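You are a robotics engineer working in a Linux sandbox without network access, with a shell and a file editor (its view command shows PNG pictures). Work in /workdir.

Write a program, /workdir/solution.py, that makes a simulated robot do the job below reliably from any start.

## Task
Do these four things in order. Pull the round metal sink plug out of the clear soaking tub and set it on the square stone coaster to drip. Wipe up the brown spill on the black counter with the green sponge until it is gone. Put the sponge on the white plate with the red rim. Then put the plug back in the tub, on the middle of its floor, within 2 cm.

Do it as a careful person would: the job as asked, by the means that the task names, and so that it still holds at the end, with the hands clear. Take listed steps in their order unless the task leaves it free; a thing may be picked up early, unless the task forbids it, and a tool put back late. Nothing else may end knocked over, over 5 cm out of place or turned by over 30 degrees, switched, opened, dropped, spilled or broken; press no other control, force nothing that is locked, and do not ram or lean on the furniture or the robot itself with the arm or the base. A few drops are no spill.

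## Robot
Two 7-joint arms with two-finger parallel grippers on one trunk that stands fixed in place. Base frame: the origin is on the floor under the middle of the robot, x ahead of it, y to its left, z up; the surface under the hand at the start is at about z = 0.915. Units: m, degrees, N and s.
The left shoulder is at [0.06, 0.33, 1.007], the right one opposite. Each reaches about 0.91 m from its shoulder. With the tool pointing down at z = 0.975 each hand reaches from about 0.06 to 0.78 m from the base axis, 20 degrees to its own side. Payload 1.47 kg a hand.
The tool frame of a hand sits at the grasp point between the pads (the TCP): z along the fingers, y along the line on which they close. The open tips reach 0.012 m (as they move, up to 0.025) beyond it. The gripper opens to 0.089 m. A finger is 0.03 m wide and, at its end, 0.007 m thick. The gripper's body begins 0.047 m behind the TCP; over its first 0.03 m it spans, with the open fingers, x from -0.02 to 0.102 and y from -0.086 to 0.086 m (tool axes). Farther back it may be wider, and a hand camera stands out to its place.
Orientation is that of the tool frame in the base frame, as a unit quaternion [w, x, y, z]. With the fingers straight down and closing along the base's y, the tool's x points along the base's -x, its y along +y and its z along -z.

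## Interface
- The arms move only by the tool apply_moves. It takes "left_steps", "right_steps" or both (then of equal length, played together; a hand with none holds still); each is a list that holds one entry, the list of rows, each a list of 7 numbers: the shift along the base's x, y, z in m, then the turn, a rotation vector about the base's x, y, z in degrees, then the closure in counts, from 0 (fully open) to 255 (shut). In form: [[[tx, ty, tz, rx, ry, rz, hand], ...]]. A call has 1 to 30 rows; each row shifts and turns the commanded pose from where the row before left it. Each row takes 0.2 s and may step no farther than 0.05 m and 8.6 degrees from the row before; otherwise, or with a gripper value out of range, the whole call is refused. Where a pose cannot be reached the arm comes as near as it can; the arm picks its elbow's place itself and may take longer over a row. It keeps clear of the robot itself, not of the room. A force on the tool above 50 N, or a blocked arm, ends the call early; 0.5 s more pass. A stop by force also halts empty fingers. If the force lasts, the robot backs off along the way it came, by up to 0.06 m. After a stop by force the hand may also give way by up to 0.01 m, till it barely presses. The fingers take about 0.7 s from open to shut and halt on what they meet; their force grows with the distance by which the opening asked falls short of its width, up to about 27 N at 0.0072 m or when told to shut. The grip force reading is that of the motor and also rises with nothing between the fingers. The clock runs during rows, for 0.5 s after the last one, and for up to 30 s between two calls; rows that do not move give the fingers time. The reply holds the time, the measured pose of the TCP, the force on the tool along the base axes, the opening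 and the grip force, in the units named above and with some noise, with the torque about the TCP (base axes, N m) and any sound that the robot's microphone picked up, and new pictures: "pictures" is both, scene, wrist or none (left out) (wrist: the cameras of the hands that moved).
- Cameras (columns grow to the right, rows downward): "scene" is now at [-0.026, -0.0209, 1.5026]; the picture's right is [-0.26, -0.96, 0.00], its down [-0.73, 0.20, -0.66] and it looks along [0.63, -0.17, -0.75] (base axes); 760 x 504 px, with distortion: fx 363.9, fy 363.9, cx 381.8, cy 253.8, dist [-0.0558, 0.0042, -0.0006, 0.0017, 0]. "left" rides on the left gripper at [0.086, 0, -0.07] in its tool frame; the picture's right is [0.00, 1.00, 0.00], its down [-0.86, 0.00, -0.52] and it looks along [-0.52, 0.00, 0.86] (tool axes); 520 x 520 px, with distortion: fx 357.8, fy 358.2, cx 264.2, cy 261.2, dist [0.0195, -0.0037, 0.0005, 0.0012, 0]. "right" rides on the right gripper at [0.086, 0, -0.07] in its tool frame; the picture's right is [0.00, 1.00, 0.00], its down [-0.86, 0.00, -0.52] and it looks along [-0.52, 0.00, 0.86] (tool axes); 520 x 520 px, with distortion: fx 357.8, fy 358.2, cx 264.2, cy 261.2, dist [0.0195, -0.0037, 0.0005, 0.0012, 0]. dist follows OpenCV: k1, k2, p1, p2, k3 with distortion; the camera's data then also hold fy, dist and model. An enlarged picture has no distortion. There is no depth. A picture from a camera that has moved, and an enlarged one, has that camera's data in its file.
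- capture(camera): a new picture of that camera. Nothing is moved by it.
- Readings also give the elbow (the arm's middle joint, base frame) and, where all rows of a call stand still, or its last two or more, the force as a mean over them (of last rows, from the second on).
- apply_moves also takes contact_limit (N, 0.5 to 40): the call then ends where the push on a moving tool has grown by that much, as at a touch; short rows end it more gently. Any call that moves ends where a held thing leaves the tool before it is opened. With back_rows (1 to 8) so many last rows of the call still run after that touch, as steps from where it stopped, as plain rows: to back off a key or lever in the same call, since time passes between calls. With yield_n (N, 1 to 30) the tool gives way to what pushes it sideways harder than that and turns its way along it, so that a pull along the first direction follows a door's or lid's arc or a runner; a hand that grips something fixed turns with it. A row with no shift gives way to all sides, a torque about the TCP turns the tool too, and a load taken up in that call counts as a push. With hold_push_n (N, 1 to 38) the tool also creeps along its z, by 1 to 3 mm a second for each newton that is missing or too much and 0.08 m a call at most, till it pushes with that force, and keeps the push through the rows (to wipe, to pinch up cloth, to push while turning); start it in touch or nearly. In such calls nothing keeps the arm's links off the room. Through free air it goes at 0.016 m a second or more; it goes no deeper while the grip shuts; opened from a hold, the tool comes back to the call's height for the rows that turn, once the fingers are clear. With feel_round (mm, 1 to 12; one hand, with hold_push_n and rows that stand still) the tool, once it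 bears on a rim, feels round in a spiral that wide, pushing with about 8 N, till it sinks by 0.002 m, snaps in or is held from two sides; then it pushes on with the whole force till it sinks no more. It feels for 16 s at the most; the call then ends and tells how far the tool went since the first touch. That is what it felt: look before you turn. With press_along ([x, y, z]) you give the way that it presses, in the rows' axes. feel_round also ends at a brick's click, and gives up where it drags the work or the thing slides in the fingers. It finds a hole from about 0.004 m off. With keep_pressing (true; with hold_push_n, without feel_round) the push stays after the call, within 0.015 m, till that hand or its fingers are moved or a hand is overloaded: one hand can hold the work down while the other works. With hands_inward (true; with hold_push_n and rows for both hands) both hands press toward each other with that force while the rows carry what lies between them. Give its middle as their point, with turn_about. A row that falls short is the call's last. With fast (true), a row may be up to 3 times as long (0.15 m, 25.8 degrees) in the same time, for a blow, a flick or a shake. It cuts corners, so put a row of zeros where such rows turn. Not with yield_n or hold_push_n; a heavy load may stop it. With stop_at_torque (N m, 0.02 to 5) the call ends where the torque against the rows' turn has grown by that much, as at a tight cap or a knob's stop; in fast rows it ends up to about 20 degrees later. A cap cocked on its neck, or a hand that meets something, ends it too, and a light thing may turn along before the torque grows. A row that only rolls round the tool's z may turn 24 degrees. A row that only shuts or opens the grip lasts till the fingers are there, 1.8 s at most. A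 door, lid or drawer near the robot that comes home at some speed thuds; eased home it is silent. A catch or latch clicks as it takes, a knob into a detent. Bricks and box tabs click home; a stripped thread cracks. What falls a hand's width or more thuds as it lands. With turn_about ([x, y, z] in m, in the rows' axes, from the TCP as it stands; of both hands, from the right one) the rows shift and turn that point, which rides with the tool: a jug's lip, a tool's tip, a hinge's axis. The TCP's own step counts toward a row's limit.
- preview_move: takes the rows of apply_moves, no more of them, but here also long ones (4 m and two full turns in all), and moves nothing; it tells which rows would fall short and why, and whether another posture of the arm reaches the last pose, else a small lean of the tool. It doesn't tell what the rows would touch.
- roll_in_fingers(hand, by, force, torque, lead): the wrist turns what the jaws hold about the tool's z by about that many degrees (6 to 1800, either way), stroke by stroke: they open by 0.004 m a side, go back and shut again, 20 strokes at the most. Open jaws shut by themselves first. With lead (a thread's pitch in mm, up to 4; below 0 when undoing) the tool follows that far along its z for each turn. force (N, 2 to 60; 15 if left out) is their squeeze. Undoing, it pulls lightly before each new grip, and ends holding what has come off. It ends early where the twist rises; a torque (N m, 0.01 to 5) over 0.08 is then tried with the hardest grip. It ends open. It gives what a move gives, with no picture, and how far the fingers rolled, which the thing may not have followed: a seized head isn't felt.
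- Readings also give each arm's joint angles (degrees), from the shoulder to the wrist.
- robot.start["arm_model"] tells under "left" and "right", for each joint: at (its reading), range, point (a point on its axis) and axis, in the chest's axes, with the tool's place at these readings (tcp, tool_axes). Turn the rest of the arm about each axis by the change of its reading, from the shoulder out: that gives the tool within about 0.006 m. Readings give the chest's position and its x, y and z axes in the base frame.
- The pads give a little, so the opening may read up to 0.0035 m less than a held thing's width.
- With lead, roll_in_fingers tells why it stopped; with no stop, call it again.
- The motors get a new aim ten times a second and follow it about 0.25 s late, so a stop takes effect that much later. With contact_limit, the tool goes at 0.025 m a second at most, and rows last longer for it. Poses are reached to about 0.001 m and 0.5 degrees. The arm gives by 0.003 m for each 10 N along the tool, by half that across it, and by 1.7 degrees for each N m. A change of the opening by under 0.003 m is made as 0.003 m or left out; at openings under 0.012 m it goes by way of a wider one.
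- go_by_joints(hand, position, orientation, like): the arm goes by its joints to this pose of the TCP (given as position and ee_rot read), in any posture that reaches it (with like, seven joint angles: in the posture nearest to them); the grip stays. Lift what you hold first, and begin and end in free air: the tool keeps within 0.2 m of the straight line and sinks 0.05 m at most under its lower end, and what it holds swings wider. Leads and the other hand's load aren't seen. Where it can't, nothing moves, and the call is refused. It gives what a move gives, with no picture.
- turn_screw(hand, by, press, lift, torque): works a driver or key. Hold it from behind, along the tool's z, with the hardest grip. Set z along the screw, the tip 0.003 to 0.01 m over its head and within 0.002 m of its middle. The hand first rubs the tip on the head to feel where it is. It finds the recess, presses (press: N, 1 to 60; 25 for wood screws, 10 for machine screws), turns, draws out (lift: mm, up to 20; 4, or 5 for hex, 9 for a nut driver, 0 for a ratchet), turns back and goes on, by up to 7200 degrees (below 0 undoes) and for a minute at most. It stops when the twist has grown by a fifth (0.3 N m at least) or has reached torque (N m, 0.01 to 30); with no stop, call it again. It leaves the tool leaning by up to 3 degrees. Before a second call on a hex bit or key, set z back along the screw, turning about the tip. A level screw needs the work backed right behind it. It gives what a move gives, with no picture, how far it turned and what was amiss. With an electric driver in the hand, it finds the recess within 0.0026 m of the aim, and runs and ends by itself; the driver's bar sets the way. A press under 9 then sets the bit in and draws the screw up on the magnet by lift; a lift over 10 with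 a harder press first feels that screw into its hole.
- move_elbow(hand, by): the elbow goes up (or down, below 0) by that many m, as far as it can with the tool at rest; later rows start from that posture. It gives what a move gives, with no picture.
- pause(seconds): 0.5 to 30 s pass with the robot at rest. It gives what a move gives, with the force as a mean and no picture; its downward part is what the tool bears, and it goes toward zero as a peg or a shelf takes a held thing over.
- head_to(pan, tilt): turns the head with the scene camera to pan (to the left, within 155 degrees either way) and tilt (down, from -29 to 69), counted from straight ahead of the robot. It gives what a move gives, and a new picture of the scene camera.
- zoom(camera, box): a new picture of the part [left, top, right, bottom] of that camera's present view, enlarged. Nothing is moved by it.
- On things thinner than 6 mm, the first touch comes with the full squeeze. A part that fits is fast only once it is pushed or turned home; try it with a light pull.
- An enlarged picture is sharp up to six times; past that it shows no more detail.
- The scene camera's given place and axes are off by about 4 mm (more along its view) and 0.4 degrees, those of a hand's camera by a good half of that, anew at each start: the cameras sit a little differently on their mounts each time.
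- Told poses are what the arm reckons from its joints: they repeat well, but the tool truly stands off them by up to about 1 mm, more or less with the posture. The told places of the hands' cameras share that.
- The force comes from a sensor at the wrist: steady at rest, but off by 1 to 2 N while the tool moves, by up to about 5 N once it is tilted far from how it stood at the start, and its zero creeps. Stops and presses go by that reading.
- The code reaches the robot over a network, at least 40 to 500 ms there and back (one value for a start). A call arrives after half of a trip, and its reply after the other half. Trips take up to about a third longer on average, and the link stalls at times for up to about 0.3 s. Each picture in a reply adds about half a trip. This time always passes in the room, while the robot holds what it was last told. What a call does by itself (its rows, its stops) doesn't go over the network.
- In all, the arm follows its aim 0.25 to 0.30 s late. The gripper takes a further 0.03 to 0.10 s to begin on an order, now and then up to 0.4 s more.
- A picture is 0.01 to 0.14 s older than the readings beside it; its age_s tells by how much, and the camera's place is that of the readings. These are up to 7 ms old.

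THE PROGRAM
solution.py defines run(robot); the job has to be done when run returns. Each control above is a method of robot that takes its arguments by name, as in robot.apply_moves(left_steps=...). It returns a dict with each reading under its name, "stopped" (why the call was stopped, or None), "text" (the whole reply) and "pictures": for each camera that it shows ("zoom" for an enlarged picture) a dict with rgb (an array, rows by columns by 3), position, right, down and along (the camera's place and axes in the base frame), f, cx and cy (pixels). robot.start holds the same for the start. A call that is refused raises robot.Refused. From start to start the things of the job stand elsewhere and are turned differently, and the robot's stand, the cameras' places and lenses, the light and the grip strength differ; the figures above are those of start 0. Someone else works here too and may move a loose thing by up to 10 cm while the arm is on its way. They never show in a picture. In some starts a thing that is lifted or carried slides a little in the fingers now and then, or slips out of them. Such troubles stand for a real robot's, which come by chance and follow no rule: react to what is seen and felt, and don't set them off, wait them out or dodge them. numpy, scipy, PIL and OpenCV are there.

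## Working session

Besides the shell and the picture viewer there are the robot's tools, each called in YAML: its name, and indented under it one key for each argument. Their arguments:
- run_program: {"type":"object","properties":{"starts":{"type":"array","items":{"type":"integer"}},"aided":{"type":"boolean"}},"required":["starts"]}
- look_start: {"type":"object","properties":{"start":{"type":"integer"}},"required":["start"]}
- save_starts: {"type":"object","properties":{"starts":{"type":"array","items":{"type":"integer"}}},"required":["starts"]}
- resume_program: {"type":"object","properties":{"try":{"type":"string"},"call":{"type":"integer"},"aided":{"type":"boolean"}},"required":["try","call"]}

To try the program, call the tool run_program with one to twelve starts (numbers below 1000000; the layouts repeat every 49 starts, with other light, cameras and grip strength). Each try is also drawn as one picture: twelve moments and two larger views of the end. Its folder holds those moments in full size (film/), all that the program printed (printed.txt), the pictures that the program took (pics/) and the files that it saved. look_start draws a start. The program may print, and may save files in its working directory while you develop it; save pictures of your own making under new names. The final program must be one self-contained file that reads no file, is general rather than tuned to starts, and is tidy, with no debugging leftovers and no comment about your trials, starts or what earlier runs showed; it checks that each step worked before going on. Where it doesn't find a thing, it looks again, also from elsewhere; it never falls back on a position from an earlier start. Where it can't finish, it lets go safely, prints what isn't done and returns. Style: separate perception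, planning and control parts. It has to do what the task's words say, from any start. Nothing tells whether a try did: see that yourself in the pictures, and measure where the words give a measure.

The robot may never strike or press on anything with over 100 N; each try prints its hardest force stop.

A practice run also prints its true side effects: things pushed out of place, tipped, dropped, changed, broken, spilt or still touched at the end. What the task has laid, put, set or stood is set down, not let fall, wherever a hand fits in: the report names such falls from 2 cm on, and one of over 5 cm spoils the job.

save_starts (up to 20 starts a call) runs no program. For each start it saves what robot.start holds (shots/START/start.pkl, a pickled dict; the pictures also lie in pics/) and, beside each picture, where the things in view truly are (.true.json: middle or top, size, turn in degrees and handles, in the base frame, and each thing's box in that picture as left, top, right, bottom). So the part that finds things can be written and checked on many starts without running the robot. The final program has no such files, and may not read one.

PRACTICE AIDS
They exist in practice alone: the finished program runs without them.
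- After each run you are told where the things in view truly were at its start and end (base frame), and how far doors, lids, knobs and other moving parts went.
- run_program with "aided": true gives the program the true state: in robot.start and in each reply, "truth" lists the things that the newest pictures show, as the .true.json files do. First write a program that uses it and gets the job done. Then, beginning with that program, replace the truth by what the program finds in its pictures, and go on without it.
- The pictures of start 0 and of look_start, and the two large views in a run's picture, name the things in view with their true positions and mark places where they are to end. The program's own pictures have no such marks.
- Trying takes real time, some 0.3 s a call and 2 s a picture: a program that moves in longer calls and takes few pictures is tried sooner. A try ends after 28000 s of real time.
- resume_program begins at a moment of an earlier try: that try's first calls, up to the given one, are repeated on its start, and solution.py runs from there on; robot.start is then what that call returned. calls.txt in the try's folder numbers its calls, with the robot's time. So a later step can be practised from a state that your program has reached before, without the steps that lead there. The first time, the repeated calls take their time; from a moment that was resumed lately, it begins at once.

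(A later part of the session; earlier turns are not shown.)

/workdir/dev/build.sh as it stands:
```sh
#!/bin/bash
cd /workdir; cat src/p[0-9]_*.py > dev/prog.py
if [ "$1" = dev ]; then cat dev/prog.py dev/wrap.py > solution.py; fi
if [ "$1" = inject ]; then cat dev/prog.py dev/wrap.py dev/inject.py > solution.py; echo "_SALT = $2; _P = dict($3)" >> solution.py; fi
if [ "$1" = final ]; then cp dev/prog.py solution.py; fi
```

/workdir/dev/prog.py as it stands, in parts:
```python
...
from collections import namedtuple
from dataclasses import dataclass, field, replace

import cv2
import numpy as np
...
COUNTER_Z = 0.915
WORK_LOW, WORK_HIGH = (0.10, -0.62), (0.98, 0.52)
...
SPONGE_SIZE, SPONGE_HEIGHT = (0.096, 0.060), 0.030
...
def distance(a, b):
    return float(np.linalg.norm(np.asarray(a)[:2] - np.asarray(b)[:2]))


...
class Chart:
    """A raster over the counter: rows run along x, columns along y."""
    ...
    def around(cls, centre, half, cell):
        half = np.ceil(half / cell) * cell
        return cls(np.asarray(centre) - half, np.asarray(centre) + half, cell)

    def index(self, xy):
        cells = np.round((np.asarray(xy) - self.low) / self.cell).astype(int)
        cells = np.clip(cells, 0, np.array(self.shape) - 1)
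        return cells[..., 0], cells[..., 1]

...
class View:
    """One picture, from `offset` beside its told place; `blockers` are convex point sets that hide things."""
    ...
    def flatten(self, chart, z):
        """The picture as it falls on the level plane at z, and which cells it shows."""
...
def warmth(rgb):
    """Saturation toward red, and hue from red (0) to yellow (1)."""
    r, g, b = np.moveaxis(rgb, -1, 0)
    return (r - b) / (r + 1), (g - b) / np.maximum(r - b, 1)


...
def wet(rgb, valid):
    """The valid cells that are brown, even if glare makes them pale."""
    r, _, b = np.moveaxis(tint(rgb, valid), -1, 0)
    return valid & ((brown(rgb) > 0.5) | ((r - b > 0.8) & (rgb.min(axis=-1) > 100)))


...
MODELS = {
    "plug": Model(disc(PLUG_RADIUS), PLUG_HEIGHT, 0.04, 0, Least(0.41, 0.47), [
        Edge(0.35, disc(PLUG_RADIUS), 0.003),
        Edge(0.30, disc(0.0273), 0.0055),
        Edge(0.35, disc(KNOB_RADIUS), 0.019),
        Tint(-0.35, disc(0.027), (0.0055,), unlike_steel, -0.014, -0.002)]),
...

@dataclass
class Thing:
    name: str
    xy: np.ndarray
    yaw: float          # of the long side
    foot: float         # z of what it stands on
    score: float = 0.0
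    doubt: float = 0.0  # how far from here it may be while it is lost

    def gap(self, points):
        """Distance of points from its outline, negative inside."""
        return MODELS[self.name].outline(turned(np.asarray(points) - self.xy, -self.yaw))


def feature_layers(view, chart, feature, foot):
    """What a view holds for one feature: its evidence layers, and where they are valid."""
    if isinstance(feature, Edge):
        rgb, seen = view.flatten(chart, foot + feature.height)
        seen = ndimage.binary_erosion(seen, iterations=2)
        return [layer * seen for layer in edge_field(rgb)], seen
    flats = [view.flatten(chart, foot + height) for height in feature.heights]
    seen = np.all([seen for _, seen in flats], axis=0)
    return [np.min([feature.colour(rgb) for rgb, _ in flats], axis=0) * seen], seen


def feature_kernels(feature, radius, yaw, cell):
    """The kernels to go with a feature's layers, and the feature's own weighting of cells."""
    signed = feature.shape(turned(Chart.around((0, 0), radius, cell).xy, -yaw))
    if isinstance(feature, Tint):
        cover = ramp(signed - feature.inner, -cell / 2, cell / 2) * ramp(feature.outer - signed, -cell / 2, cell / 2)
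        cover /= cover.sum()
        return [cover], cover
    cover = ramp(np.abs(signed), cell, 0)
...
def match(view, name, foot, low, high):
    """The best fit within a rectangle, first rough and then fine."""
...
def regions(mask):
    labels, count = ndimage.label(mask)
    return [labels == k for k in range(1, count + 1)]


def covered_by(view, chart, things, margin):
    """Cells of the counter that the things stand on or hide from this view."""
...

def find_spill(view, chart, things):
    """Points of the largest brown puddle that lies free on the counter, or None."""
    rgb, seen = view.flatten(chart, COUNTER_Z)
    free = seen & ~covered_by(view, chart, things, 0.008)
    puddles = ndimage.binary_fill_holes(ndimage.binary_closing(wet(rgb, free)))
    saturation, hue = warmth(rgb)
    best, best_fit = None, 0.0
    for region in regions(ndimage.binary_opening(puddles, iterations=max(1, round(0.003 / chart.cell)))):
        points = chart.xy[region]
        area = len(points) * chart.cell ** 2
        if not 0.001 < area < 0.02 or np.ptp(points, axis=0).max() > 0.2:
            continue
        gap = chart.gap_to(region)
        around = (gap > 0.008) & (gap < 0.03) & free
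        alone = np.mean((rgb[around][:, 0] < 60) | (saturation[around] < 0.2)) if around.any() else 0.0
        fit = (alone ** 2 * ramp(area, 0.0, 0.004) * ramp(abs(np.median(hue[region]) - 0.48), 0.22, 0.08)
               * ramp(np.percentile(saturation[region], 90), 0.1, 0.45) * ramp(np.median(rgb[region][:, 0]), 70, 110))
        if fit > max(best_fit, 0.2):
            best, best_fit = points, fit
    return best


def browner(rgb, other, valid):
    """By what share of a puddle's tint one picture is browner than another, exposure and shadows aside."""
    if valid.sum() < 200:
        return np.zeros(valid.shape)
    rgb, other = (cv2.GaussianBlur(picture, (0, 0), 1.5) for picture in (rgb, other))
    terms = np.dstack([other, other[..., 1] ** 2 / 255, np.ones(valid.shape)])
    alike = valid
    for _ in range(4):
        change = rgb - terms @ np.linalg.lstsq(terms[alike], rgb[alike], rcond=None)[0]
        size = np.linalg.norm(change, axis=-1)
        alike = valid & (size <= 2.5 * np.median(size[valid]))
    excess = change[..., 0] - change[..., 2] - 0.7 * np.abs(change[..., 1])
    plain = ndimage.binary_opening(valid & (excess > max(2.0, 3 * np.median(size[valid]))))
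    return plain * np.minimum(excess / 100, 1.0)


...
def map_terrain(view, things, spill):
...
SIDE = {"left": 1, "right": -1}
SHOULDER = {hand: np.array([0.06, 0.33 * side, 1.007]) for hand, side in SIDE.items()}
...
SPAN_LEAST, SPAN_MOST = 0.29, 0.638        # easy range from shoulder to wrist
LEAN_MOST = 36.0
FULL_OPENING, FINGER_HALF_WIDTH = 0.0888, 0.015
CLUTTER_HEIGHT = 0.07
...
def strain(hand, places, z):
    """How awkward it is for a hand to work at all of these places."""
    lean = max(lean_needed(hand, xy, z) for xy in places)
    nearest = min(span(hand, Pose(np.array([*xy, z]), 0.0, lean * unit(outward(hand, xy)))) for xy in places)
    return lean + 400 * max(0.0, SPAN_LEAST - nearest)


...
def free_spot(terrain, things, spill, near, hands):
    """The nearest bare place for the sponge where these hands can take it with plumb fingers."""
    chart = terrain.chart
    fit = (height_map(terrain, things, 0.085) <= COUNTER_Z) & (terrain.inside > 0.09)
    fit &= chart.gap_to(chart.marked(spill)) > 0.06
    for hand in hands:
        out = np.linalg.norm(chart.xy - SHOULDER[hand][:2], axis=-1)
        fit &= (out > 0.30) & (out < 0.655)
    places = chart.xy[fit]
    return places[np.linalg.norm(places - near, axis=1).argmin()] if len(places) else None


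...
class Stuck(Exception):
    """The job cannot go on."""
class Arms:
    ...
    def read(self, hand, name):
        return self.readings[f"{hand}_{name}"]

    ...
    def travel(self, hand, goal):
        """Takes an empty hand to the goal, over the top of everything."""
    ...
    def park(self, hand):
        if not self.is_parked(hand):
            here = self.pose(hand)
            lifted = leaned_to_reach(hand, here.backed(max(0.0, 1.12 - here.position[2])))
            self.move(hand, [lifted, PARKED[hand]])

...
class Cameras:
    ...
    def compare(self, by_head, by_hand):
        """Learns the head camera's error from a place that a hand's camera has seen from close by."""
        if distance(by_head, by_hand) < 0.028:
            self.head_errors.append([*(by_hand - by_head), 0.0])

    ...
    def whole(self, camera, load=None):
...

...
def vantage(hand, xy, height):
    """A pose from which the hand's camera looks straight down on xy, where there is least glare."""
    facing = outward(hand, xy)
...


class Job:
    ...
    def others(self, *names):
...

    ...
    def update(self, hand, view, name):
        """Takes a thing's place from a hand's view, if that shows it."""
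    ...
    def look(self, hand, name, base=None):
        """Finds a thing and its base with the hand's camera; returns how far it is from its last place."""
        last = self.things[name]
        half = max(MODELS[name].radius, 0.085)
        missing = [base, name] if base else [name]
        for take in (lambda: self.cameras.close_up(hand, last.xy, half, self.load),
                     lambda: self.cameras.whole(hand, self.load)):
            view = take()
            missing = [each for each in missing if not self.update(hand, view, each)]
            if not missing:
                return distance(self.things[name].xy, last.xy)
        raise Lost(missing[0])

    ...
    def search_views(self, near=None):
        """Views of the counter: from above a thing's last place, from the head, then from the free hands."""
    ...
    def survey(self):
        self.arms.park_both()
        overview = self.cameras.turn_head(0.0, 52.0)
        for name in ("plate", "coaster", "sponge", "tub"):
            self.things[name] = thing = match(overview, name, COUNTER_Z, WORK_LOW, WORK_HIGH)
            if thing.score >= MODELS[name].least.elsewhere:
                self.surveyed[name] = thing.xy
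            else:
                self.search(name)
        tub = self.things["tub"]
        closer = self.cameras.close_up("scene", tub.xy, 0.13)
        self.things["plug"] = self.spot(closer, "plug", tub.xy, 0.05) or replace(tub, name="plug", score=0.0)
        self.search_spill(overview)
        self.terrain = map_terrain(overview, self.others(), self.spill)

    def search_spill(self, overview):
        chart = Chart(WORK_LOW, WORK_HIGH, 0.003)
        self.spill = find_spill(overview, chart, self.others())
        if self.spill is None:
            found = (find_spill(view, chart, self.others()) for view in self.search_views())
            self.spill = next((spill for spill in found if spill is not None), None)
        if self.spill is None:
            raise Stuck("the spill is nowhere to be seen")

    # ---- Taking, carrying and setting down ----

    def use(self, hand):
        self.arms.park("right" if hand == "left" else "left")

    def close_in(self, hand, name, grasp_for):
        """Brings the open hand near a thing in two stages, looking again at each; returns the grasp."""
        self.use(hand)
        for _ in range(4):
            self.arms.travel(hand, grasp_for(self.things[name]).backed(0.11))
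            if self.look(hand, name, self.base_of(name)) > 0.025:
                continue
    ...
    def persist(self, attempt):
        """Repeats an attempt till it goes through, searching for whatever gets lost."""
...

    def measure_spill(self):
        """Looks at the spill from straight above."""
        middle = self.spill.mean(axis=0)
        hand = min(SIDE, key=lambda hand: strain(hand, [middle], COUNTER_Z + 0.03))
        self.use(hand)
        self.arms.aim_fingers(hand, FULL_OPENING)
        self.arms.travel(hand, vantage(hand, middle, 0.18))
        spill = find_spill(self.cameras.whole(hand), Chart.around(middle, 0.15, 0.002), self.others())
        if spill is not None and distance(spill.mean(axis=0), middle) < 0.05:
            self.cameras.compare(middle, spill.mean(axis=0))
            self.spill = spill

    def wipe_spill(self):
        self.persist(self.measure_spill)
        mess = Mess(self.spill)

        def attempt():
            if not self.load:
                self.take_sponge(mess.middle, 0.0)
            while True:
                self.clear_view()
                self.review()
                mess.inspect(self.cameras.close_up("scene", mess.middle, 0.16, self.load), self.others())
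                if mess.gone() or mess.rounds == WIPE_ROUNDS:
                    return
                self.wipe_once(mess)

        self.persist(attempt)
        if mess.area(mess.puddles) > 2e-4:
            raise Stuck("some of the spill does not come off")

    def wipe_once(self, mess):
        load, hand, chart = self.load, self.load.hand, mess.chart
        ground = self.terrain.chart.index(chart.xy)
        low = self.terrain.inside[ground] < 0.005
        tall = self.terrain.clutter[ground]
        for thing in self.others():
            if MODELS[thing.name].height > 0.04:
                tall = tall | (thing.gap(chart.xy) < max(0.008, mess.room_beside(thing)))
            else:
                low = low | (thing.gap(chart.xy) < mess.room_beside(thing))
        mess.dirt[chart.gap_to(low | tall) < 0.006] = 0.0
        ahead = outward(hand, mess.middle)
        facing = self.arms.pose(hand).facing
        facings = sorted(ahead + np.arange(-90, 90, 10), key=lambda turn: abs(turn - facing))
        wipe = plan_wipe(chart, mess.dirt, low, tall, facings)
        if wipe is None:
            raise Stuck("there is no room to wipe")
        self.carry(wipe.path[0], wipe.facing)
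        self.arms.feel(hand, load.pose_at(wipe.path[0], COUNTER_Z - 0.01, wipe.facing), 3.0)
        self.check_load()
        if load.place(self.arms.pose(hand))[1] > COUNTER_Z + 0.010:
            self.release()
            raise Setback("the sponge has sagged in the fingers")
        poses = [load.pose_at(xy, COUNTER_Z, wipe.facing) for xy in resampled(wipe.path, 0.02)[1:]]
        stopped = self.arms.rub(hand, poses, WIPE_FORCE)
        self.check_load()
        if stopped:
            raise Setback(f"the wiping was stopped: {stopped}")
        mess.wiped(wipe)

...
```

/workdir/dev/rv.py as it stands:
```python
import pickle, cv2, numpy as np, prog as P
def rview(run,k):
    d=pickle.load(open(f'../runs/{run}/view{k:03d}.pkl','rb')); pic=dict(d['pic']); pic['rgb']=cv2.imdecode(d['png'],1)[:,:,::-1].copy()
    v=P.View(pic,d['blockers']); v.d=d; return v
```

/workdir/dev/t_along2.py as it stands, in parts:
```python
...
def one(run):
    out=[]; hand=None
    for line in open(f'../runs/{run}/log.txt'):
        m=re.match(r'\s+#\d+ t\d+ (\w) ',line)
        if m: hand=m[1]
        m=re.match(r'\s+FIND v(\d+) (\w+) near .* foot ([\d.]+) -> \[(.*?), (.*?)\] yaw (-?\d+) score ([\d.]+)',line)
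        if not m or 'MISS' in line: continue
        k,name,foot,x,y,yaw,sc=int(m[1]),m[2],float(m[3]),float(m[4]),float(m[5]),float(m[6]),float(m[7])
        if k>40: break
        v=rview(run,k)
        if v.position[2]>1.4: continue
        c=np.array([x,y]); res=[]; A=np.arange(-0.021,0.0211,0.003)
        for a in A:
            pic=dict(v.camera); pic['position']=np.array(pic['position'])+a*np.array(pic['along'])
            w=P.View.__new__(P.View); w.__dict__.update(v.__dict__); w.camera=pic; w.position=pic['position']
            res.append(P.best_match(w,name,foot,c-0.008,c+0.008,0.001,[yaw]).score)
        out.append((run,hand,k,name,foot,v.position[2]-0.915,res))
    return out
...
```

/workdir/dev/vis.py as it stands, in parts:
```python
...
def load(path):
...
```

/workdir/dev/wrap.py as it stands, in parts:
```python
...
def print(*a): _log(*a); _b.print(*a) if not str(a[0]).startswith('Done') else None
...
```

```bash
cd /workdir; cp -r src src_bak2; python - <<'E'
import re
def sub(path, *pairs):
    s=open(path).read()
    for a,b in pairs:
        assert s.count(a)==1,(a,s.count(a)); s=s.replace(a,b)
    open(path,'w').write(s)
s=open('src/p1_perc.py').read()
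i=s.index('def find_spill('); j=s.index('def browner(')
s=s[:i]+'''@dataclass
class Patch:
    """A brown patch; `evenness` is the share of it that has its usual colour."""
    points: np.ndarray
    saturation: float
    evenness: float

    @property
    def middle(self):
        return self.points.mean(axis=0)

    def is_puddle(self):
        """Seen clear of glare, a puddle is a deep brown, and too flat to have light and shade."""
        return 0.52 < self.saturation < 0.82 and self.evenness > 0.7


def find_patches(view, chart, things):
    """Brown patches of a puddle's size, those most like one first."""
    rgb, seen = view.flatten(chart, COUNTER_Z)
    mask = wet(rgb, seen & ~covered_by(view, chart, things, 0.008))
    mask = ndimage.binary_fill_holes(ndimage.binary_closing(mask))
    patches = []
    for region in regions(ndimage.binary_opening(mask, iterations=max(1, round(0.003 / chart.cell)))):
        points = chart.xy[region]
        if 0.001 < len(points) * chart.cell ** 2 < 0.02 and np.ptp(points, axis=0).max() < 0.2:
            usual = np.median(rgb[region], axis=0)
            alike = np.abs(rgb[region] - usual).max(axis=-1) < 0.15 * usual[0]
            patches.append(Patch(points, warmth(usual)[0], alike.mean()))
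    return sorted(patches, key=lambda patch: -patch.saturation * patch.evenness ** 2)


'''+s[j:]
open('src/p1_perc.py','w').write(s)
s=open('src/p3_ctrl.py').read()
i=s.index('    def search_spill('); j=s.index('    # ---- Taking, carrying')
s=s[:i]+'''    def search_spill(self, overview):
        """Looks from straight above at each brown patch within reach, till one proves to be a puddle."""
        chart, tried = Chart(WORK_LOW, WORK_HIGH, 0.003), []
        for view in chain([overview], self.search_views()):
            for patch in find_patches(view, chart, self.others()):
                effort, hand = min((strain(hand, [patch.middle], COUNTER_Z + 0.03), hand) for hand in SIDE)
                if effort > 0 or any(distance(patch.middle, xy) < 0.02 for xy in tried):
                    continue
                tried.append(patch.middle)
                self.use(hand)
                self.arms.travel(hand, vantage(hand, patch.middle, 0.18))
                below = find_patches(self.cameras.whole(hand), Chart.around(patch.middle, 0.15, 0.002), self.others())
                if below and below[0].is_puddle():
                    if view is overview:
                        self.cameras.compare(patch.middle, below[0].middle)
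                    return below[0].points
                self.arms.park(hand)
        raise Stuck("the spill is nowhere to be seen")

'''+s[j:]
i=s.index('    def measure_spill('); j=s.index('    def wipe_spill(')
s=s[:i]+s[j:]
open('src/p3_ctrl.py','w').write(s)
sub('src/p0_head.py',('from dataclasses import dataclass, field, replace\n','from dataclasses import dataclass, field, replace\nfrom itertools import chain\n'))
sub('src/p2_plan.py',('LEAN_MOST = 36.0\n','PLUMB_LEAST, PLUMB_MOST = 0.30, 0.655      # the same over the counter, for plumb fingers\nLEAN_MOST = 36.0\n'),
('(out > 0.30) & (out < 0.655)','(out > PLUMB_LEAST) & (out < PLUMB_MOST)'))
sub('src/p3_ctrl.py',
('''        self.search_spill(overview)
''','''        self.spill = self.search_spill(overview)
'''),
('''        self.persist(self.measure_spill)
''',''),
('''        low = self.terrain.inside[ground] < 0.005
''','''        beyond = np.linalg.norm(chart.xy - SHOULDER[hand][:2], axis=-1) > PLUMB_MOST + SPONGE_SIZE[1] / 2
        low = beyond | (self.terrain.inside[ground] < 0.005)
'''),
('''            missing = [each for each in missing if not self.update(hand, view, each)]
''','''            while missing and self.update(hand, view, missing[0]):
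                missing.pop(0)
'''))
E
dev/build.sh dev; cd dev; python lint.py; cat > t_sp4.py <<'E'
from rv import *
from prog import *
import glob,pickle,os
T=pickle.load(open('ov_things.pkl','rb'))
for run,things in T.items():
    v=rview(run,1); sp=v.d['truth']['green sponge']['centre']; tr=np.array([sp[0]-0.26,sp[1]]); s=run[4:].ljust(9)
    for p in find_patches(v,Chart(WORK_LOW,WORK_HIGH,0.003),things):
        if min(strain(h,[p.middle],COUNTER_Z+0.03) for h in SIDE)>0: continue
        s+=' |%s s%.2f e%.2f'%('T' if distance(p.middle,tr)<0.04 else 'f%s'%p.middle.round(2),p.saturation,p.evenness)
    s=s.ljust(80)
    if run>='009':
      for f in sorted(glob.glob(f'../runs/{run}/view*.pkl'))[5:30]:
        d=pickle.load(open(f,'rb')); p=d['pic']
        if p['position'][2]<1.4 and p['along'][2]<-0.98 and abs(p['f']-358)<30 and 1.15<p['position'][2]<1.22:
            v=rview(run,int(f[-7:-4])); mid=v.position[:2]
            for p in find_patches(v,Chart.around(mid,0.2,0.002),[]): s+=' || %s s%.2f e%.2f %s'%((p.middle-mid).round(2),p.saturation,p.evenness,'OK' if p.is_puddle() else '')
            break
    print(s)
E
python t_sp4.py
```

```text
undefined {}
unused ['run']
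odd attrs []
long [] 1367 lines
start4    |T s0.57 e0.63 |f[ 0.55 -0.22] s0.19 e0.70                            
start22   |T s0.62 e0.61 |f[ 0.66 -0.23] s0.30 e0.68                            
start23   |T s0.54 e0.61                                                        
start24   |T s0.59 e0.61 |f[ 0.58 -0.26] s0.23 e0.64                            
start27   |T s0.58 e0.62 |f[ 0.58 -0.19] s0.19 e0.59                            
start8    |T s0.65 e0.77                                                        
start9    |f[ 0.5  -0.27] s0.21 e0.60 |T s0.25 e0.53                            
start0    |T s0.63 e0.76 |f[ 0.72 -0.16] s0.25 e0.60                             || [-0.01 -0.  ] s0.63 e0.85 OK || [-0.06 -0.14] s0.34 e0.73 
start1    |T s0.60 e0.62 |f[ 0.73 -0.22] s0.24 e0.66                             || [-0.01 -0.  ] s0.65 e0.85 OK || [-0.09 -0.15] s0.39 e0.72 
start10   |T s0.60 e0.70 |f[ 0.71 -0.17] s0.23 e0.66                             || [-0.01  0.01] s0.63 e0.83 OK || [-0.09 -0.11] s0.35 e0.72 
start14   |T s0.60 e0.60 |f[ 0.63 -0.22] s0.26 e0.61                             || [-0.02  0.  ] s0.65 e0.87 OK
start17   |T s0.60 e0.64 |f[ 0.62 -0.18] s0.25 e0.67                             || [-0.01  0.  ] s0.66 e0.83 OK || [-0.19 -0.02] s0.18 e1.00  || [-0.19  0.12] s0.18 e1.00  || [-0.1  -0.17] s0.29 e0.66 
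start18   |T s0.61 e0.61 |f[ 0.71 -0.22] s0.26 e0.69                             || [-0.01 -0.01] s0.66 e0.83 OK || [-0.18  0.14] s0.21 e0.99  || [-0.16 -0.04] s0.23 e0.45 
start2    |T s0.57 e0.62 |f[ 0.72 -0.21] s0.21 e0.69                             || [-0.01 -0.  ] s0.61 e0.85 OK || [-0.05 -0.13] s0.36 e0.72 
start20   |f[ 0.65 -0.27] s0.20 e0.71 |T s0.28 e0.21                             || [-0.01 -0.02] s0.62 e0.85 OK || [-0.1  -0.12] s0.37 e0.73 
start25   |f[ 0.58 -0.32] s0.22 e0.66 |T s0.30 e0.30                             || [-0.02  0.  ] s0.61 e0.87 OK || [-0.17 -0.01] s0.29 e0.69 
start26   |T s0.60 e0.64 |f[ 0.63 -0.22] s0.24 e0.68                             || [-0.01  0.  ] s0.66 e0.85 OK
start3    |T s0.61 e0.64 |f[ 0.74 -0.22] s0.22 e0.62                             || [-0.01  0.  ] s0.65 e0.85 OK || [-0.18  0.13] s0.13 e0.99  || [-0.18 -0.02] s0.34 e0.60 
start5    |T s0.66 e0.58 |f[ 0.62 -0.29] s0.35 e0.61                             || [-0.01  0.01] s0.68 e0.83 OK || [-0.18  0.13] s0.21 e0.80  || [-0.18 -0.02] s0.21 e0.79 
start11   |f[ 0.47 -0.28] s0.27 e0.64 |T s0.33 e0.47                             || [-0.01  0.01] s0.67 e0.85 OK
start12   |T s0.62 e0.64 |f[ 0.59 -0.22] s0.27 e0.62                             || [-0.01 -0.  ] s0.68 e0.84 OK
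start13   |f[ 0.58 -0.27] s0.34 e0.60 |T s0.36 e0.57                             || [-0.01  0.01] s0.69 e0.84 OK || [-0.18  0.14] s0.24 e0.99  || [-0.19  0.  ] s0.23 e0.98 
start15   |T s0.64 e0.72 |f[ 0.61 -0.17] s0.29 e0.71                             || [-0.02 -0.  ] s0.69 e0.85 OK || [-0.18 -0.04] s0.40 e0.33 
start16   |T s0.59 e0.62 |f[ 0.74 -0.22] s0.21 e0.59                             || [-0.01 -0.01] s0.64 e0.86 OK
start19   |T s0.59 e0.61 |f[ 0.73 -0.22] s0.24 e0.60                             || [-0.01  0.01] s0.65 e0.85 OK || [-0.09 -0.13] s0.38 e0.59 
start20   |f[ 0.65 -0.27] s0.21 e0.70 |T s0.28 e0.21                             || [-0.01 -0.  ] s0.62 e0.87 OK || [-0.11 -0.09] s0.37 e0.75 
start21   |T s0.67 e0.72 |f[ 0.69 -0.17] s0.32 e0.63                             || [-0.02  0.  ] s0.69 e0.84 OK || [-0.19  0.12] s0.23 e1.00  || [-0.19 -0.02] s0.23 e0.98  || [-0.01 -0.16] s0.43 e0.53 
start28   |T s0.65 e0.76 |f[ 0.48 -0.17] s0.27 e0.63                             || [-0.02 -0.  ] s0.65 e0.85 OK
start29   |T s0.67 e0.78 |f[ 0.59 -0.16] s0.34 e0.63                             || [-0.01 -0.01] s0.68 e0.84 OK || [-0.19 -0.03] s0.22 e0.99  || [-0.19  0.11] s0.22 e1.00 
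start6    |f[ 0.63 -0.27] s0.32 e0.65 |T s0.38 e0.46                             || [-0.01 -0.  ] s0.70 e0.82 OK || [-0.18  0.14] s0.28 e0.85  || [-0.18  0.  ] s0.27 e0.79 
start7    |T s0.64 e0.61 |f[ 0.49 -0.22] s0.29 e0.61                             || [-0.01  0.01] s0.63 e0.87 OK
start49   |T s0.66 e0.76 |f[ 0.72 -0.17] s0.29 e0.57                             || [-0.01 -0.  ] s0.67 e0.86 OK || [-0.06 -0.15] s0.42 e0.74 
start50   |T s0.57 e0.59 |f[ 0.71 -0.23] s0.20 e0.60                             || [-0.01  0.01] s0.63 e0.87 OK || [-0.08 -0.14] s0.36 e0.74 
start52   |T s0.55 e0.60 |f[ 0.72 -0.23] s0.16 e0.64                             || [-0.    0.01] s0.62 e0.85 OK || [-0.17 -0.01] s0.34 e0.70 
start53   |T s0.57 e0.64 |f[ 0.55 -0.22] s0.19 e0.61                             || [-0.    0.01] s0.65 e0.85 OK
start58   |f[ 0.52 -0.27] s0.33 e0.62 |T s0.40 e0.39                             || [-0.01 -0.  ] s0.68 e0.85 OK
start63   |T s0.63 e0.59 |f[ 0.61 -0.22] s0.30 e0.70                             || [-0.01  0.01] s0.68 e0.86 OK
start64   |T s0.66 e0.78 |f[ 0.6  -0.16] s0.30 e0.67                             || [-0.01 -0.  ] s0.69 e0.84 OK || [-0.18  0.11] s0.22 e0.96  || [-0.17 -0.03] s0.41 e0.42 
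start69   |f[ 0.64 -0.27] s0.34 e0.65 |T s0.41 e0.24                             || [-0.01  0.  ] s0.67 e0.86 OK || [-0.11 -0.08] s0.44 e0.75 
start71   |T s0.60 e0.65 |f[ 0.66 -0.21] s0.25 e0.78                             || [-0.01 -0.01] s0.66 e0.84 OK
start73   |T s0.62 e0.60 |f[ 0.57 -0.25] s0.28 e0.63                             || [-0.01  0.  ] s0.67 e0.83 OK || [-0.07 -0.13] s0.40 e0.40 
start76   |T s0.64 e0.60 |f[ 0.57 -0.18] s0.31 e0.61                             || [-0.01  0.01] s0.68 e0.83 OK || [-0.18 -0.02] s0.40 e0.61 
start78   |T s0.60 e0.81 |f[ 0.59 -0.17] s0.19 e0.83                             || [-0.01 -0.  ] s0.62 e0.86 OK
start100  |T s0.60 e0.61                                                         || [-0.02 -0.  ] s0.63 e0.84 OK || [-0.08 -0.13] s0.40 e0.70 
start103  |T s0.64 e0.57 |f[ 0.62 -0.29] s0.33 e0.62                             || [-0.01  0.01] s0.70 e0.83 OK || [-0.18  0.13] s0.25 e0.93  || [-0.18 -0.02] s0.25 e0.85 
start106  |T s0.65 e0.75                                                         || [-0.02 -0.01] s0.66 e0.84 OK
start109  |f[ 0.47 -0.28] s0.26 e0.67 |T s0.30 e0.44                             || [-0.01  0.01] s0.66 e0.84 OK
start112  |T s0.62 e0.63 |f[ 0.61 -0.22] s0.28 e0.64                             || [-0.01  0.  ] s0.67 e0.87 OK
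start115  |T s0.68 e0.58 |f[ 0.62 -0.19] s0.38 e0.60                             || [-0.02  0.01] s0.25 e0.73  || [ 0.02 -0.18] s0.61 e0.36 
start118  |f[ 0.65 -0.27] s0.27 e0.74 |T s0.39 e0.22                             || [-0.02 -0.01] s0.64 e0.84 OK || [-0.11 -0.09] s0.40 e0.71 
start121  |T s0.60 e0.62                                                         || [-0.02 -0.  ] s0.60 e0.87 OK || [-0.04 -0.16] s0.26 e0.46 
start124  |T s0.57 e0.62 |f[ 0.63 -0.22] s0.20 e0.73                             || [-0.01  0.01] s0.64 e0.85 OK
start73   |T s0.62 e0.60 |f[ 0.57 -0.25] s0.28 e0.63                             || [-0.01  0.  ] s0.67 e0.83 OK || [-0.07 -0.13] s0.40 e0.35 
start76   |T s0.64 e0.60 |f[ 0.57 -0.18] s0.31 e0.60                             || [-0.01  0.01] s0.68 e0.83 OK || [-0.18 -0.01] s0.40 e0.61 
start98   |T s0.66 e0.75 |f[ 0.71 -0.17] s0.30 e0.64                             || [-0.  0.] s0.68 e0.83 OK || [-0.07 -0.15] s0.36 e0.13 
```

```bash
cd /workdir; cat > dev/sub.py <<'E'
def sub(path, *pairs):
    path='/workdir/'+path
    s=open(path).read()
    for a,b in pairs:
        assert s.count(a)==1,(a,s.count(a)); s=s.replace(a,b)
    open(path,'w').write(s)
E
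cd dev; python - <<'E'
from sub import sub
sub('src/p1_perc.py',('return 0.52 < self.saturation < 0.82 and self.evenness > 0.7','return 0.48 < self.saturation < 0.82 and self.evenness > 0.65'),
('key=lambda patch: -patch.saturation * patch.evenness ** 2','key=lambda patch: -patch.saturation'),
('''"""Brown patches of a puddle's size, those most like one first."""''','''"""Brown patches of a puddle's size, the deepest in colour first."""'''))
sub('src/p3_ctrl.py',('''                below = find_patches(self.cameras.whole(hand), Chart.around(patch.middle, 0.15, 0.002), self.others())
                if below and below[0].is_puddle():
                    if view is overview:
                        self.cameras.compare(patch.middle, below[0].middle)
                    return below[0].points
''','''                below = find_patches(self.cameras.whole(hand), Chart.around(patch.middle, 0.15, 0.002), self.others())
                for puddle in filter(Patch.is_puddle, below):
                    if view is overview:
                        self.cameras.compare(patch.middle, puddle.middle)
                    return puddle.points
'''))
E
./build.sh dev; cat > t_cast.py <<'E'
import os; os.environ['OMP_NUM_THREADS']='1'; os.environ['OPENBLAS_NUM_THREADS']='1'
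from rv import *
from prog import *
import glob,pickle,sys,multiprocessing as mp
cv2.setNumThreads(1)
TN={'plug': 'plug', 'tub': 'soak tub', 'coaster': 'travertine coaster', 'sponge': 'green sponge', 'plate': 'side plate'}
OV=pickle.load(open('ov_things.pkl','rb'))
CASTS={'cool':(215,225,228),'warm':(254,200,155),'green':(215,228,180),'pink':(250,205,205),'dark':(160,150,130),'bright':(330,310,270)}
def job(a):
    run,cast=a; v=rview(run,1); things=OV[run]; ch=Chart(WORK_LOW,WORK_HIGH,0.005)
    W=np.median(v.flatten(ch,0.921)[0][things[0].gap(ch.xy)<-0.04],0)
    pic=dict(v.picture); pic['rgb']=np.clip(v.rgb*np.array(CASTS[cast])/W,0,255); w=View(pic,v.blockers)
    s=run[4:].ljust(9)+cast.ljust(7); found=[]
    for t in things:
        m=match(w,t.name,COUNTER_Z,WORK_LOW,WORK_HIGH); found.append(m); bad=distance(m.xy,t.xy)>0.015; low=m.score<MODELS[t.name].least.elsewhere
        s+=' %s %.2f%s'%(t.name[:3],m.score,(' wrong,low' if low else ' WRONG') if bad else (' low' if low else ''))
    sp=v.d['truth']['green sponge']['centre']; tr=np.array([sp[0]-0.26,sp[1]]); true=None
    for p in find_patches(w,Chart(WORK_LOW,WORK_HIGH,0.003),things):
        if min(strain(h,[p.middle],COUNTER_Z+0.03) for h in SIDE)>0: continue
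        ok=distance(p.middle,tr)<0.04; s+=' T' if ok else ' f'
        if ok: true=p
    if true is None: s+=' NOSPILL'
    else:
        a,b=map_terrain(v,things,true.points),map_terrain(w,things,true.points); near=np.linalg.norm(a.chart.xy-[0.5,0],axis=-1)<0.35
        s+=' terr +%d -%d in %d'%((b.clutter&~a.clutter&near).sum(),(a.clutter&~b.clutter&near).sum(),(((a.inside>0)!=(b.inside>0))&near).sum())
    return s
if __name__=='__main__':
    runs=['008_start9','008_start24','009_start1','009_start5','009_start20','009_start25','011_start13','011_start28','012_start64','013_start121']
    with mp.Pool(2) as p:
        for s in p.imap(job,[(r,c) for c in CASTS for r in runs]): print(s,flush=True)
E
time python t_cast.py
```

```text
start9   cool    pla 0.86 coa 0.81 spo 0.80 tub 0.45 low T f terr +54 -0 in 0
start24  cool    pla 0.80 coa 0.51 low spo 0.70 tub 0.42 low T f terr +44 -0 in 0
start1   cool    pla 0.70 coa 0.42 low spo 0.59 tub 0.58 T f terr +5 -14 in 0
start5   cool    pla 0.82 coa 0.55 low spo 0.62 tub 0.51 T f terr +32 -7 in 0
start20  cool    pla 0.77 coa 0.44 low spo 0.70 tub 0.45 low T f terr +1 -0 in 0
start25  cool    pla 0.73 coa 0.91 spo 0.62 tub 0.47 low T f terr +18 -4 in 0
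start13  cool    pla 0.80 coa 0.70 spo 0.63 tub 0.44 low T f terr +32 -3 in 0
start28  cool    pla 0.75 coa 0.53 low spo 0.65 tub 0.49 T f terr +11 -5 in 0
start64  cool    pla 0.77 coa 0.85 spo 0.67 tub 0.50 T f terr +17 -0 in 0
start121 cool    pla 0.77 coa 0.51 low spo 0.64 tub 0.54 T terr +5 -0 in 1
start9   warm    pla 0.75 coa 0.74 spo 0.82 tub 0.44 low f NOSPILL
start24  warm    pla 0.69 coa 0.63 wrong,low spo 0.80 tub 0.41 low f NOSPILL
start1   warm    pla 0.59 coa 0.58 wrong,low spo 0.75 tub 0.58 f NOSPILL
start5   warm    pla 0.70 coa 0.65 wrong,low spo 0.76 tub 0.49 f f NOSPILL
start20  warm    pla 0.68 coa 0.64 wrong,low spo 0.70 tub 0.41 low f NOSPILL
start25  warm    pla 0.59 coa 0.72 spo 0.79 tub 0.47 low f NOSPILL
start13  warm    pla 0.68 coa 0.66 wrong,low spo 0.73 tub 0.40 low f NOSPILL
start28  warm    pla 0.65 coa 0.66 low spo 0.77 tub 0.47 T f terr +0 -6 in 0
start64  warm    pla 0.66 coa 0.66 wrong,low spo 0.36 low tub 0.44 low f NOSPILL
start121 warm    pla 0.67 coa 0.65 wrong,low spo 0.68 tub 0.52 NOSPILL
start9   green   pla 0.82 coa 0.99 spo 0.60 tub 0.51 T f terr +30 -17 in 0
start24  green   pla 0.75 coa 0.83 spo 0.55 tub 0.45 low T f terr +71 -0 in 0
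start1   green   pla 0.62 coa 0.85 spo 0.53 tub 0.63 T f terr +0 -18 in 0
start5   green   pla 0.70 coa 0.84 spo 0.55 tub 0.51 T f terr +12 -0 in 0
start20  green   pla 0.76 coa 0.86 spo 0.58 tub 0.48 T f terr +0 -3 in 0
start25  green   pla 0.71 coa 0.95 spo 0.51 wrong,low tub 0.50 T f terr +8 -19 in 0
start13  green   pla 0.72 coa 0.90 spo 0.53 tub 0.44 low T f terr +10 -0 in 0
start28  green   pla 0.73 coa 0.92 spo 0.59 tub 0.57 T f terr +7 -9 in 0
start64  green   pla 0.72 coa 0.95 spo 0.62 tub 0.46 low T f terr +0 -6 in 0
start121 green   pla 0.74 coa 0.86 spo 0.60 tub 0.54 T terr +0 -1 in 3
start9   pink    pla 0.90 coa 0.50 low spo 0.88 tub 0.54 T f terr +28 -24 in 0
start24  pink    pla 0.83 coa 0.38 wrong,low spo 0.86 tub 0.49 T f terr +111 -1 in 0
start1   pink    pla 0.77 coa 0.36 low spo 0.84 tub 0.66 T f terr +5 -10 in 0
start5   pink    pla 0.87 coa 0.38 wrong,low spo 0.87 tub 0.55 T f terr +44 -0 in 0
start20  pink    pla 0.82 coa 0.38 wrong,low spo 0.87 tub 0.53 f T f terr +2 -1 in 0
start25  pink    pla 0.78 coa 0.45 low spo 0.87 tub 0.54 T f terr +22 -44 in 0
start13  pink    pla 0.84 coa 0.41 low spo 0.87 tub 0.48 f T f terr +42 -0 in 5
start28  pink    pla 0.78 coa 0.43 low spo 0.87 tub 0.57 T f terr +11 -0 in 0
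start64  pink    pla 0.79 coa 0.45 low spo 0.66 tub 0.50 T f terr +21 -1 in 1
start121 pink    pla 0.83 coa 0.38 low spo 0.86 tub 0.57 T terr +2 -0 in 1
start9   dark    pla 0.85 coa 0.97 spo 0.90 tub 0.53 T f terr +0 -517 in 0
start24  dark    pla 0.81 coa 0.82 spo 0.84 tub 0.49 T f terr +0 -347 in 0
start1   dark    pla 0.69 coa 0.82 spo 0.78 tub 0.64 f T f terr +0 -141 in 0
start5   dark    pla 0.81 coa 0.81 spo 0.82 tub 0.53 T f terr +0 -190 in 0
start20  dark    pla 0.78 coa 0.84 spo 0.80 tub 0.51 T terr +0 -27 in 0
start25  dark    pla 0.74 coa 0.94 spo 0.70 tub 0.54 f T f terr +0 -515 in 65
start13  dark    pla 0.81 coa 0.89 spo 0.80 tub 0.47 T f terr +0 -187 in 0
start28  dark    pla 0.74 coa 0.86 spo 0.81 tub 0.56 T terr +0 -306 in 0
start64  dark    pla 0.76 coa 0.93 spo 0.81 tub 0.49 T f f terr +0 -54 in 31
start121 dark    pla 0.78 coa 0.84 spo 0.78 tub 0.56 T terr +0 -16 in 18
start9   bright  pla 0.91 coa 0.99 spo 0.79 tub 0.51 T f terr +142 -148 in 0
start24  bright  pla 0.84 coa 0.79 spo 0.69 tub 0.49 T f terr +315 -42 in 0
start1   bright  pla 0.72 coa 0.85 spo 0.63 tub 0.66 T f terr +291 -2 in 0
start5   bright  pla 0.83 coa 0.81 spo 0.66 tub 0.55 T f terr +199 -3 in 0
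start20  bright  pla 0.82 coa 0.84 spo 0.65 tub 0.52 T f terr +5 -11 in 0
start25  bright  pla 0.76 coa 0.92 spo 0.62 WRONG tub 0.54 T f terr +115 -20 in 59
start13  bright  pla 0.83 coa 0.88 spo 0.66 tub 0.46 low T f terr +193 -13 in 14
start28  bright  pla 0.77 coa 0.92 spo 0.67 tub 0.57 T f terr +233 -29 in 158
start64  bright  pla 0.81 coa 0.94 spo 0.69 tub 0.47 T f terr +281 -34 in 7
start121 bright  pla 0.81 coa 0.85 spo 0.67 tub 0.58 T terr +64 -0 in 10
real	2m57.142s
user	5m48.597s
sys	0m1.569s
```

```bash
cd /workdir/dev; ls ../runs/013_start115/pics | head -8; cat ../runs/013_start115/pics/000_left.json; cat > t_wb.py <<'E'
from rv import *
from prog import *
import glob,pickle,os,json,re
OV=pickle.load(open('ov_things.pkl','rb'))
def startview(run,cam):
    j=json.load(open(f'../runs/{run}/pics/000_{cam}.json')); j['rgb']=cv2.imread(f'../runs/{run}/pics/000_{cam}.png')[:,:,::-1]
    return j
def black(v,lo=10,hi=50):
    ch=Chart((0.25,-0.35),(0.80,0.45),0.005); rgb,seen=v.flatten(ch,COUNTER_Z); c=rgb[seen]; l=c.sum(-1); a,b=np.percentile(l,[lo,hi]); return c[(l>=a)&(l<=b)].mean(0)
def patch(v,t,z,lo,hi):
    ch=Chart.around(t.xy,0.1,0.002); rgb,seen=v.flatten(ch,z); g=t.gap(ch.xy); return np.median(rgb[seen&(g>lo)&(g<hi)],0)
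R=[]
seen=set()
for run,things in OV.items():
    n=run.split('start')[1]
    if run<'009' or n in seen: continue
    seen.add(n)
    v=rview(run,1); r={'run':run,'hb':black(v),'hcoa':patch(v,things[1],0.924,-0.05,-0.015),'hpla':patch(v,things[0],0.921,-0.1,-0.04),'hspo':patch(v,things[2],0.945,-0.1,-0.015)}
    r['lb0']=black(View(startview(run,'left')))
    hand=None
    for line in open(f'../runs/{run}/log.txt'):
        m=re.match(r'\s+#\d+ t\d+ (\w) ',line)
        if m: hand=m[1]
        m=re.match(r'\s+FIND v(\d+) (\w+) near .* foot ([\d.]+) -> \[(.*?), (.*?)\] yaw (-?\d+) score ([\d.]+)',line)
        if not m or 'MISS' in line or hand!='l': continue
        w=rview(run,int(m[1]))
        if w.position[2]>1.4 or w.position[2]<1.1: continue
        t=Thing(m[2],np.array([float(m[4]),float(m[5])]),float(m[6]),float(m[3]))
        if m[2]=='coaster' and 'lcoa' not in r: r['lcoa']=patch(w,t,0.924,-0.011,-0.004)
        if m[2]=='sponge' and 'lspo' not in r: r['lspo']=patch(w,t,0.945,-0.1,-0.01); r['lb1']=black(w,20,70)
        if m[2]=='plate' and 'lpla' not in r: r['lpla']=patch(w,t,0.921,-0.034,-0.022)
    R.append(r)
pickle.dump(R,open('wb.pkl','wb'))
def f(c): c=np.log(c); return np.array([c[0]-c[2],c[1]-(c[0]+c[2])/2,c.mean()])
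for b,keys in (('hb',('hcoa','hpla','hspo')),('lb0',('lcoa','lspo','lpla','lb1')),('lb1',('lcoa','lspo','lpla'))):
    print(b,'mean',np.mean([r[b] for r in R if b in r],0).round(1),'sd',np.std([f(r[b]) for r in R if b in r],0).round(3))
    for k in keys:
        rs=[r for r in R if k in r and b in r]; X=np.array([f(r[b]) for r in rs]); Y=np.array([f(r[k]) for r in rs])
        print('  ',k,len(rs),np.mean([r[k] for r in rs],0).round(0),'sd raw',Y.std(0).round(3),'after',(Y-X).std(0).round(3),'slope',[round(np.polyfit(X[:,i],Y[:,i],1)[0],2) for i in range(3)])
E
python t_wb.py
```

```text
000_left.json
000_left.png
000_right.json
000_right.png
000_scene.json
000_scene.png
003_scene.json
003_scene.png
{"position": [0.3018, 0.2539, 1.2833], "right": [-0.0004, 1.0, -0.0012], "down": [0.8565, 0.0009, 0.5162], "along": [0.5162, -0.0008, -0.8565], "f": 357.8, "cx": 264.2, "cy": 261.2, "fy": 358.2, "dist": [0.0195, -0.0037, 0.0005, 0.0012, 0], "model": "radial", "age_s": 0.021}hb mean [44.2 38.7 32.3] sd [0.086 0.023 0.124]
   hcoa 45 [218. 174. 132.] sd raw [0.079 0.022 0.101] after [0.049 0.009 0.043] slope [np.float64(0.75), np.float64(0.88), np.float64(0.77)]
   hpla 45 [234. 219. 192.] sd raw [0.078 0.018 0.09 ] after [0.047 0.01  0.052] slope [np.float64(0.76), np.float64(0.7), np.float64(0.67)]
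   hspo 45 [128. 172. 116.] sd raw [0.074 0.025 0.099] after [0.034 0.015 0.037] slope [np.float64(0.8), np.float64(0.87), np.float64(0.77)]
lb0 mean [48.4 42.5 36. ] sd [0.067 0.013 0.171]
   lcoa 41 [245. 221. 172.] sd raw [0.097 0.019 0.086] after [0.094 0.019 0.152] slope [np.float64(0.57), np.float64(0.44), np.float64(0.25)]
   lspo 45 [137. 203. 122.] sd raw [0.07  0.023 0.112] after [0.025 0.022 0.144] slope [np.float64(0.97), np.float64(0.51), np.float64(0.36)]
   lpla 43 [233. 221. 193.] sd raw [0.063 0.014 0.088] after [0.046 0.013 0.148] slope [np.float64(0.7), np.float64(0.65), np.float64(0.26)]
   lb1 45 [58. 52. 43.] sd raw [0.072 0.028 0.16 ] after [0.026 0.024 0.163] slope [np.float64(1.0), np.float64(1.05), np.float64(0.48)]
lb1 mean [58.5 51.7 43.1] sd [0.072 0.028 0.16 ]
   lcoa 41 [245. 221. 172.] sd raw [0.097 0.019 0.086] after [0.093 0.027 0.148] slope [np.float64(0.6), np.float64(0.28), np.float64(0.23)]
   lspo 45 [137. 203. 122.] sd raw [0.07  0.023 0.112] after [0.024 0.031 0.086] slope [np.float64(0.92), np.float64(0.2), np.float64(0.6)]
   lpla 43 [233. 221. 193.] sd raw [0.063 0.014 0.088] after [0.044 0.023 0.151] slope [np.float64(0.69), np.float64(0.31), np.float64(0.22)]
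```

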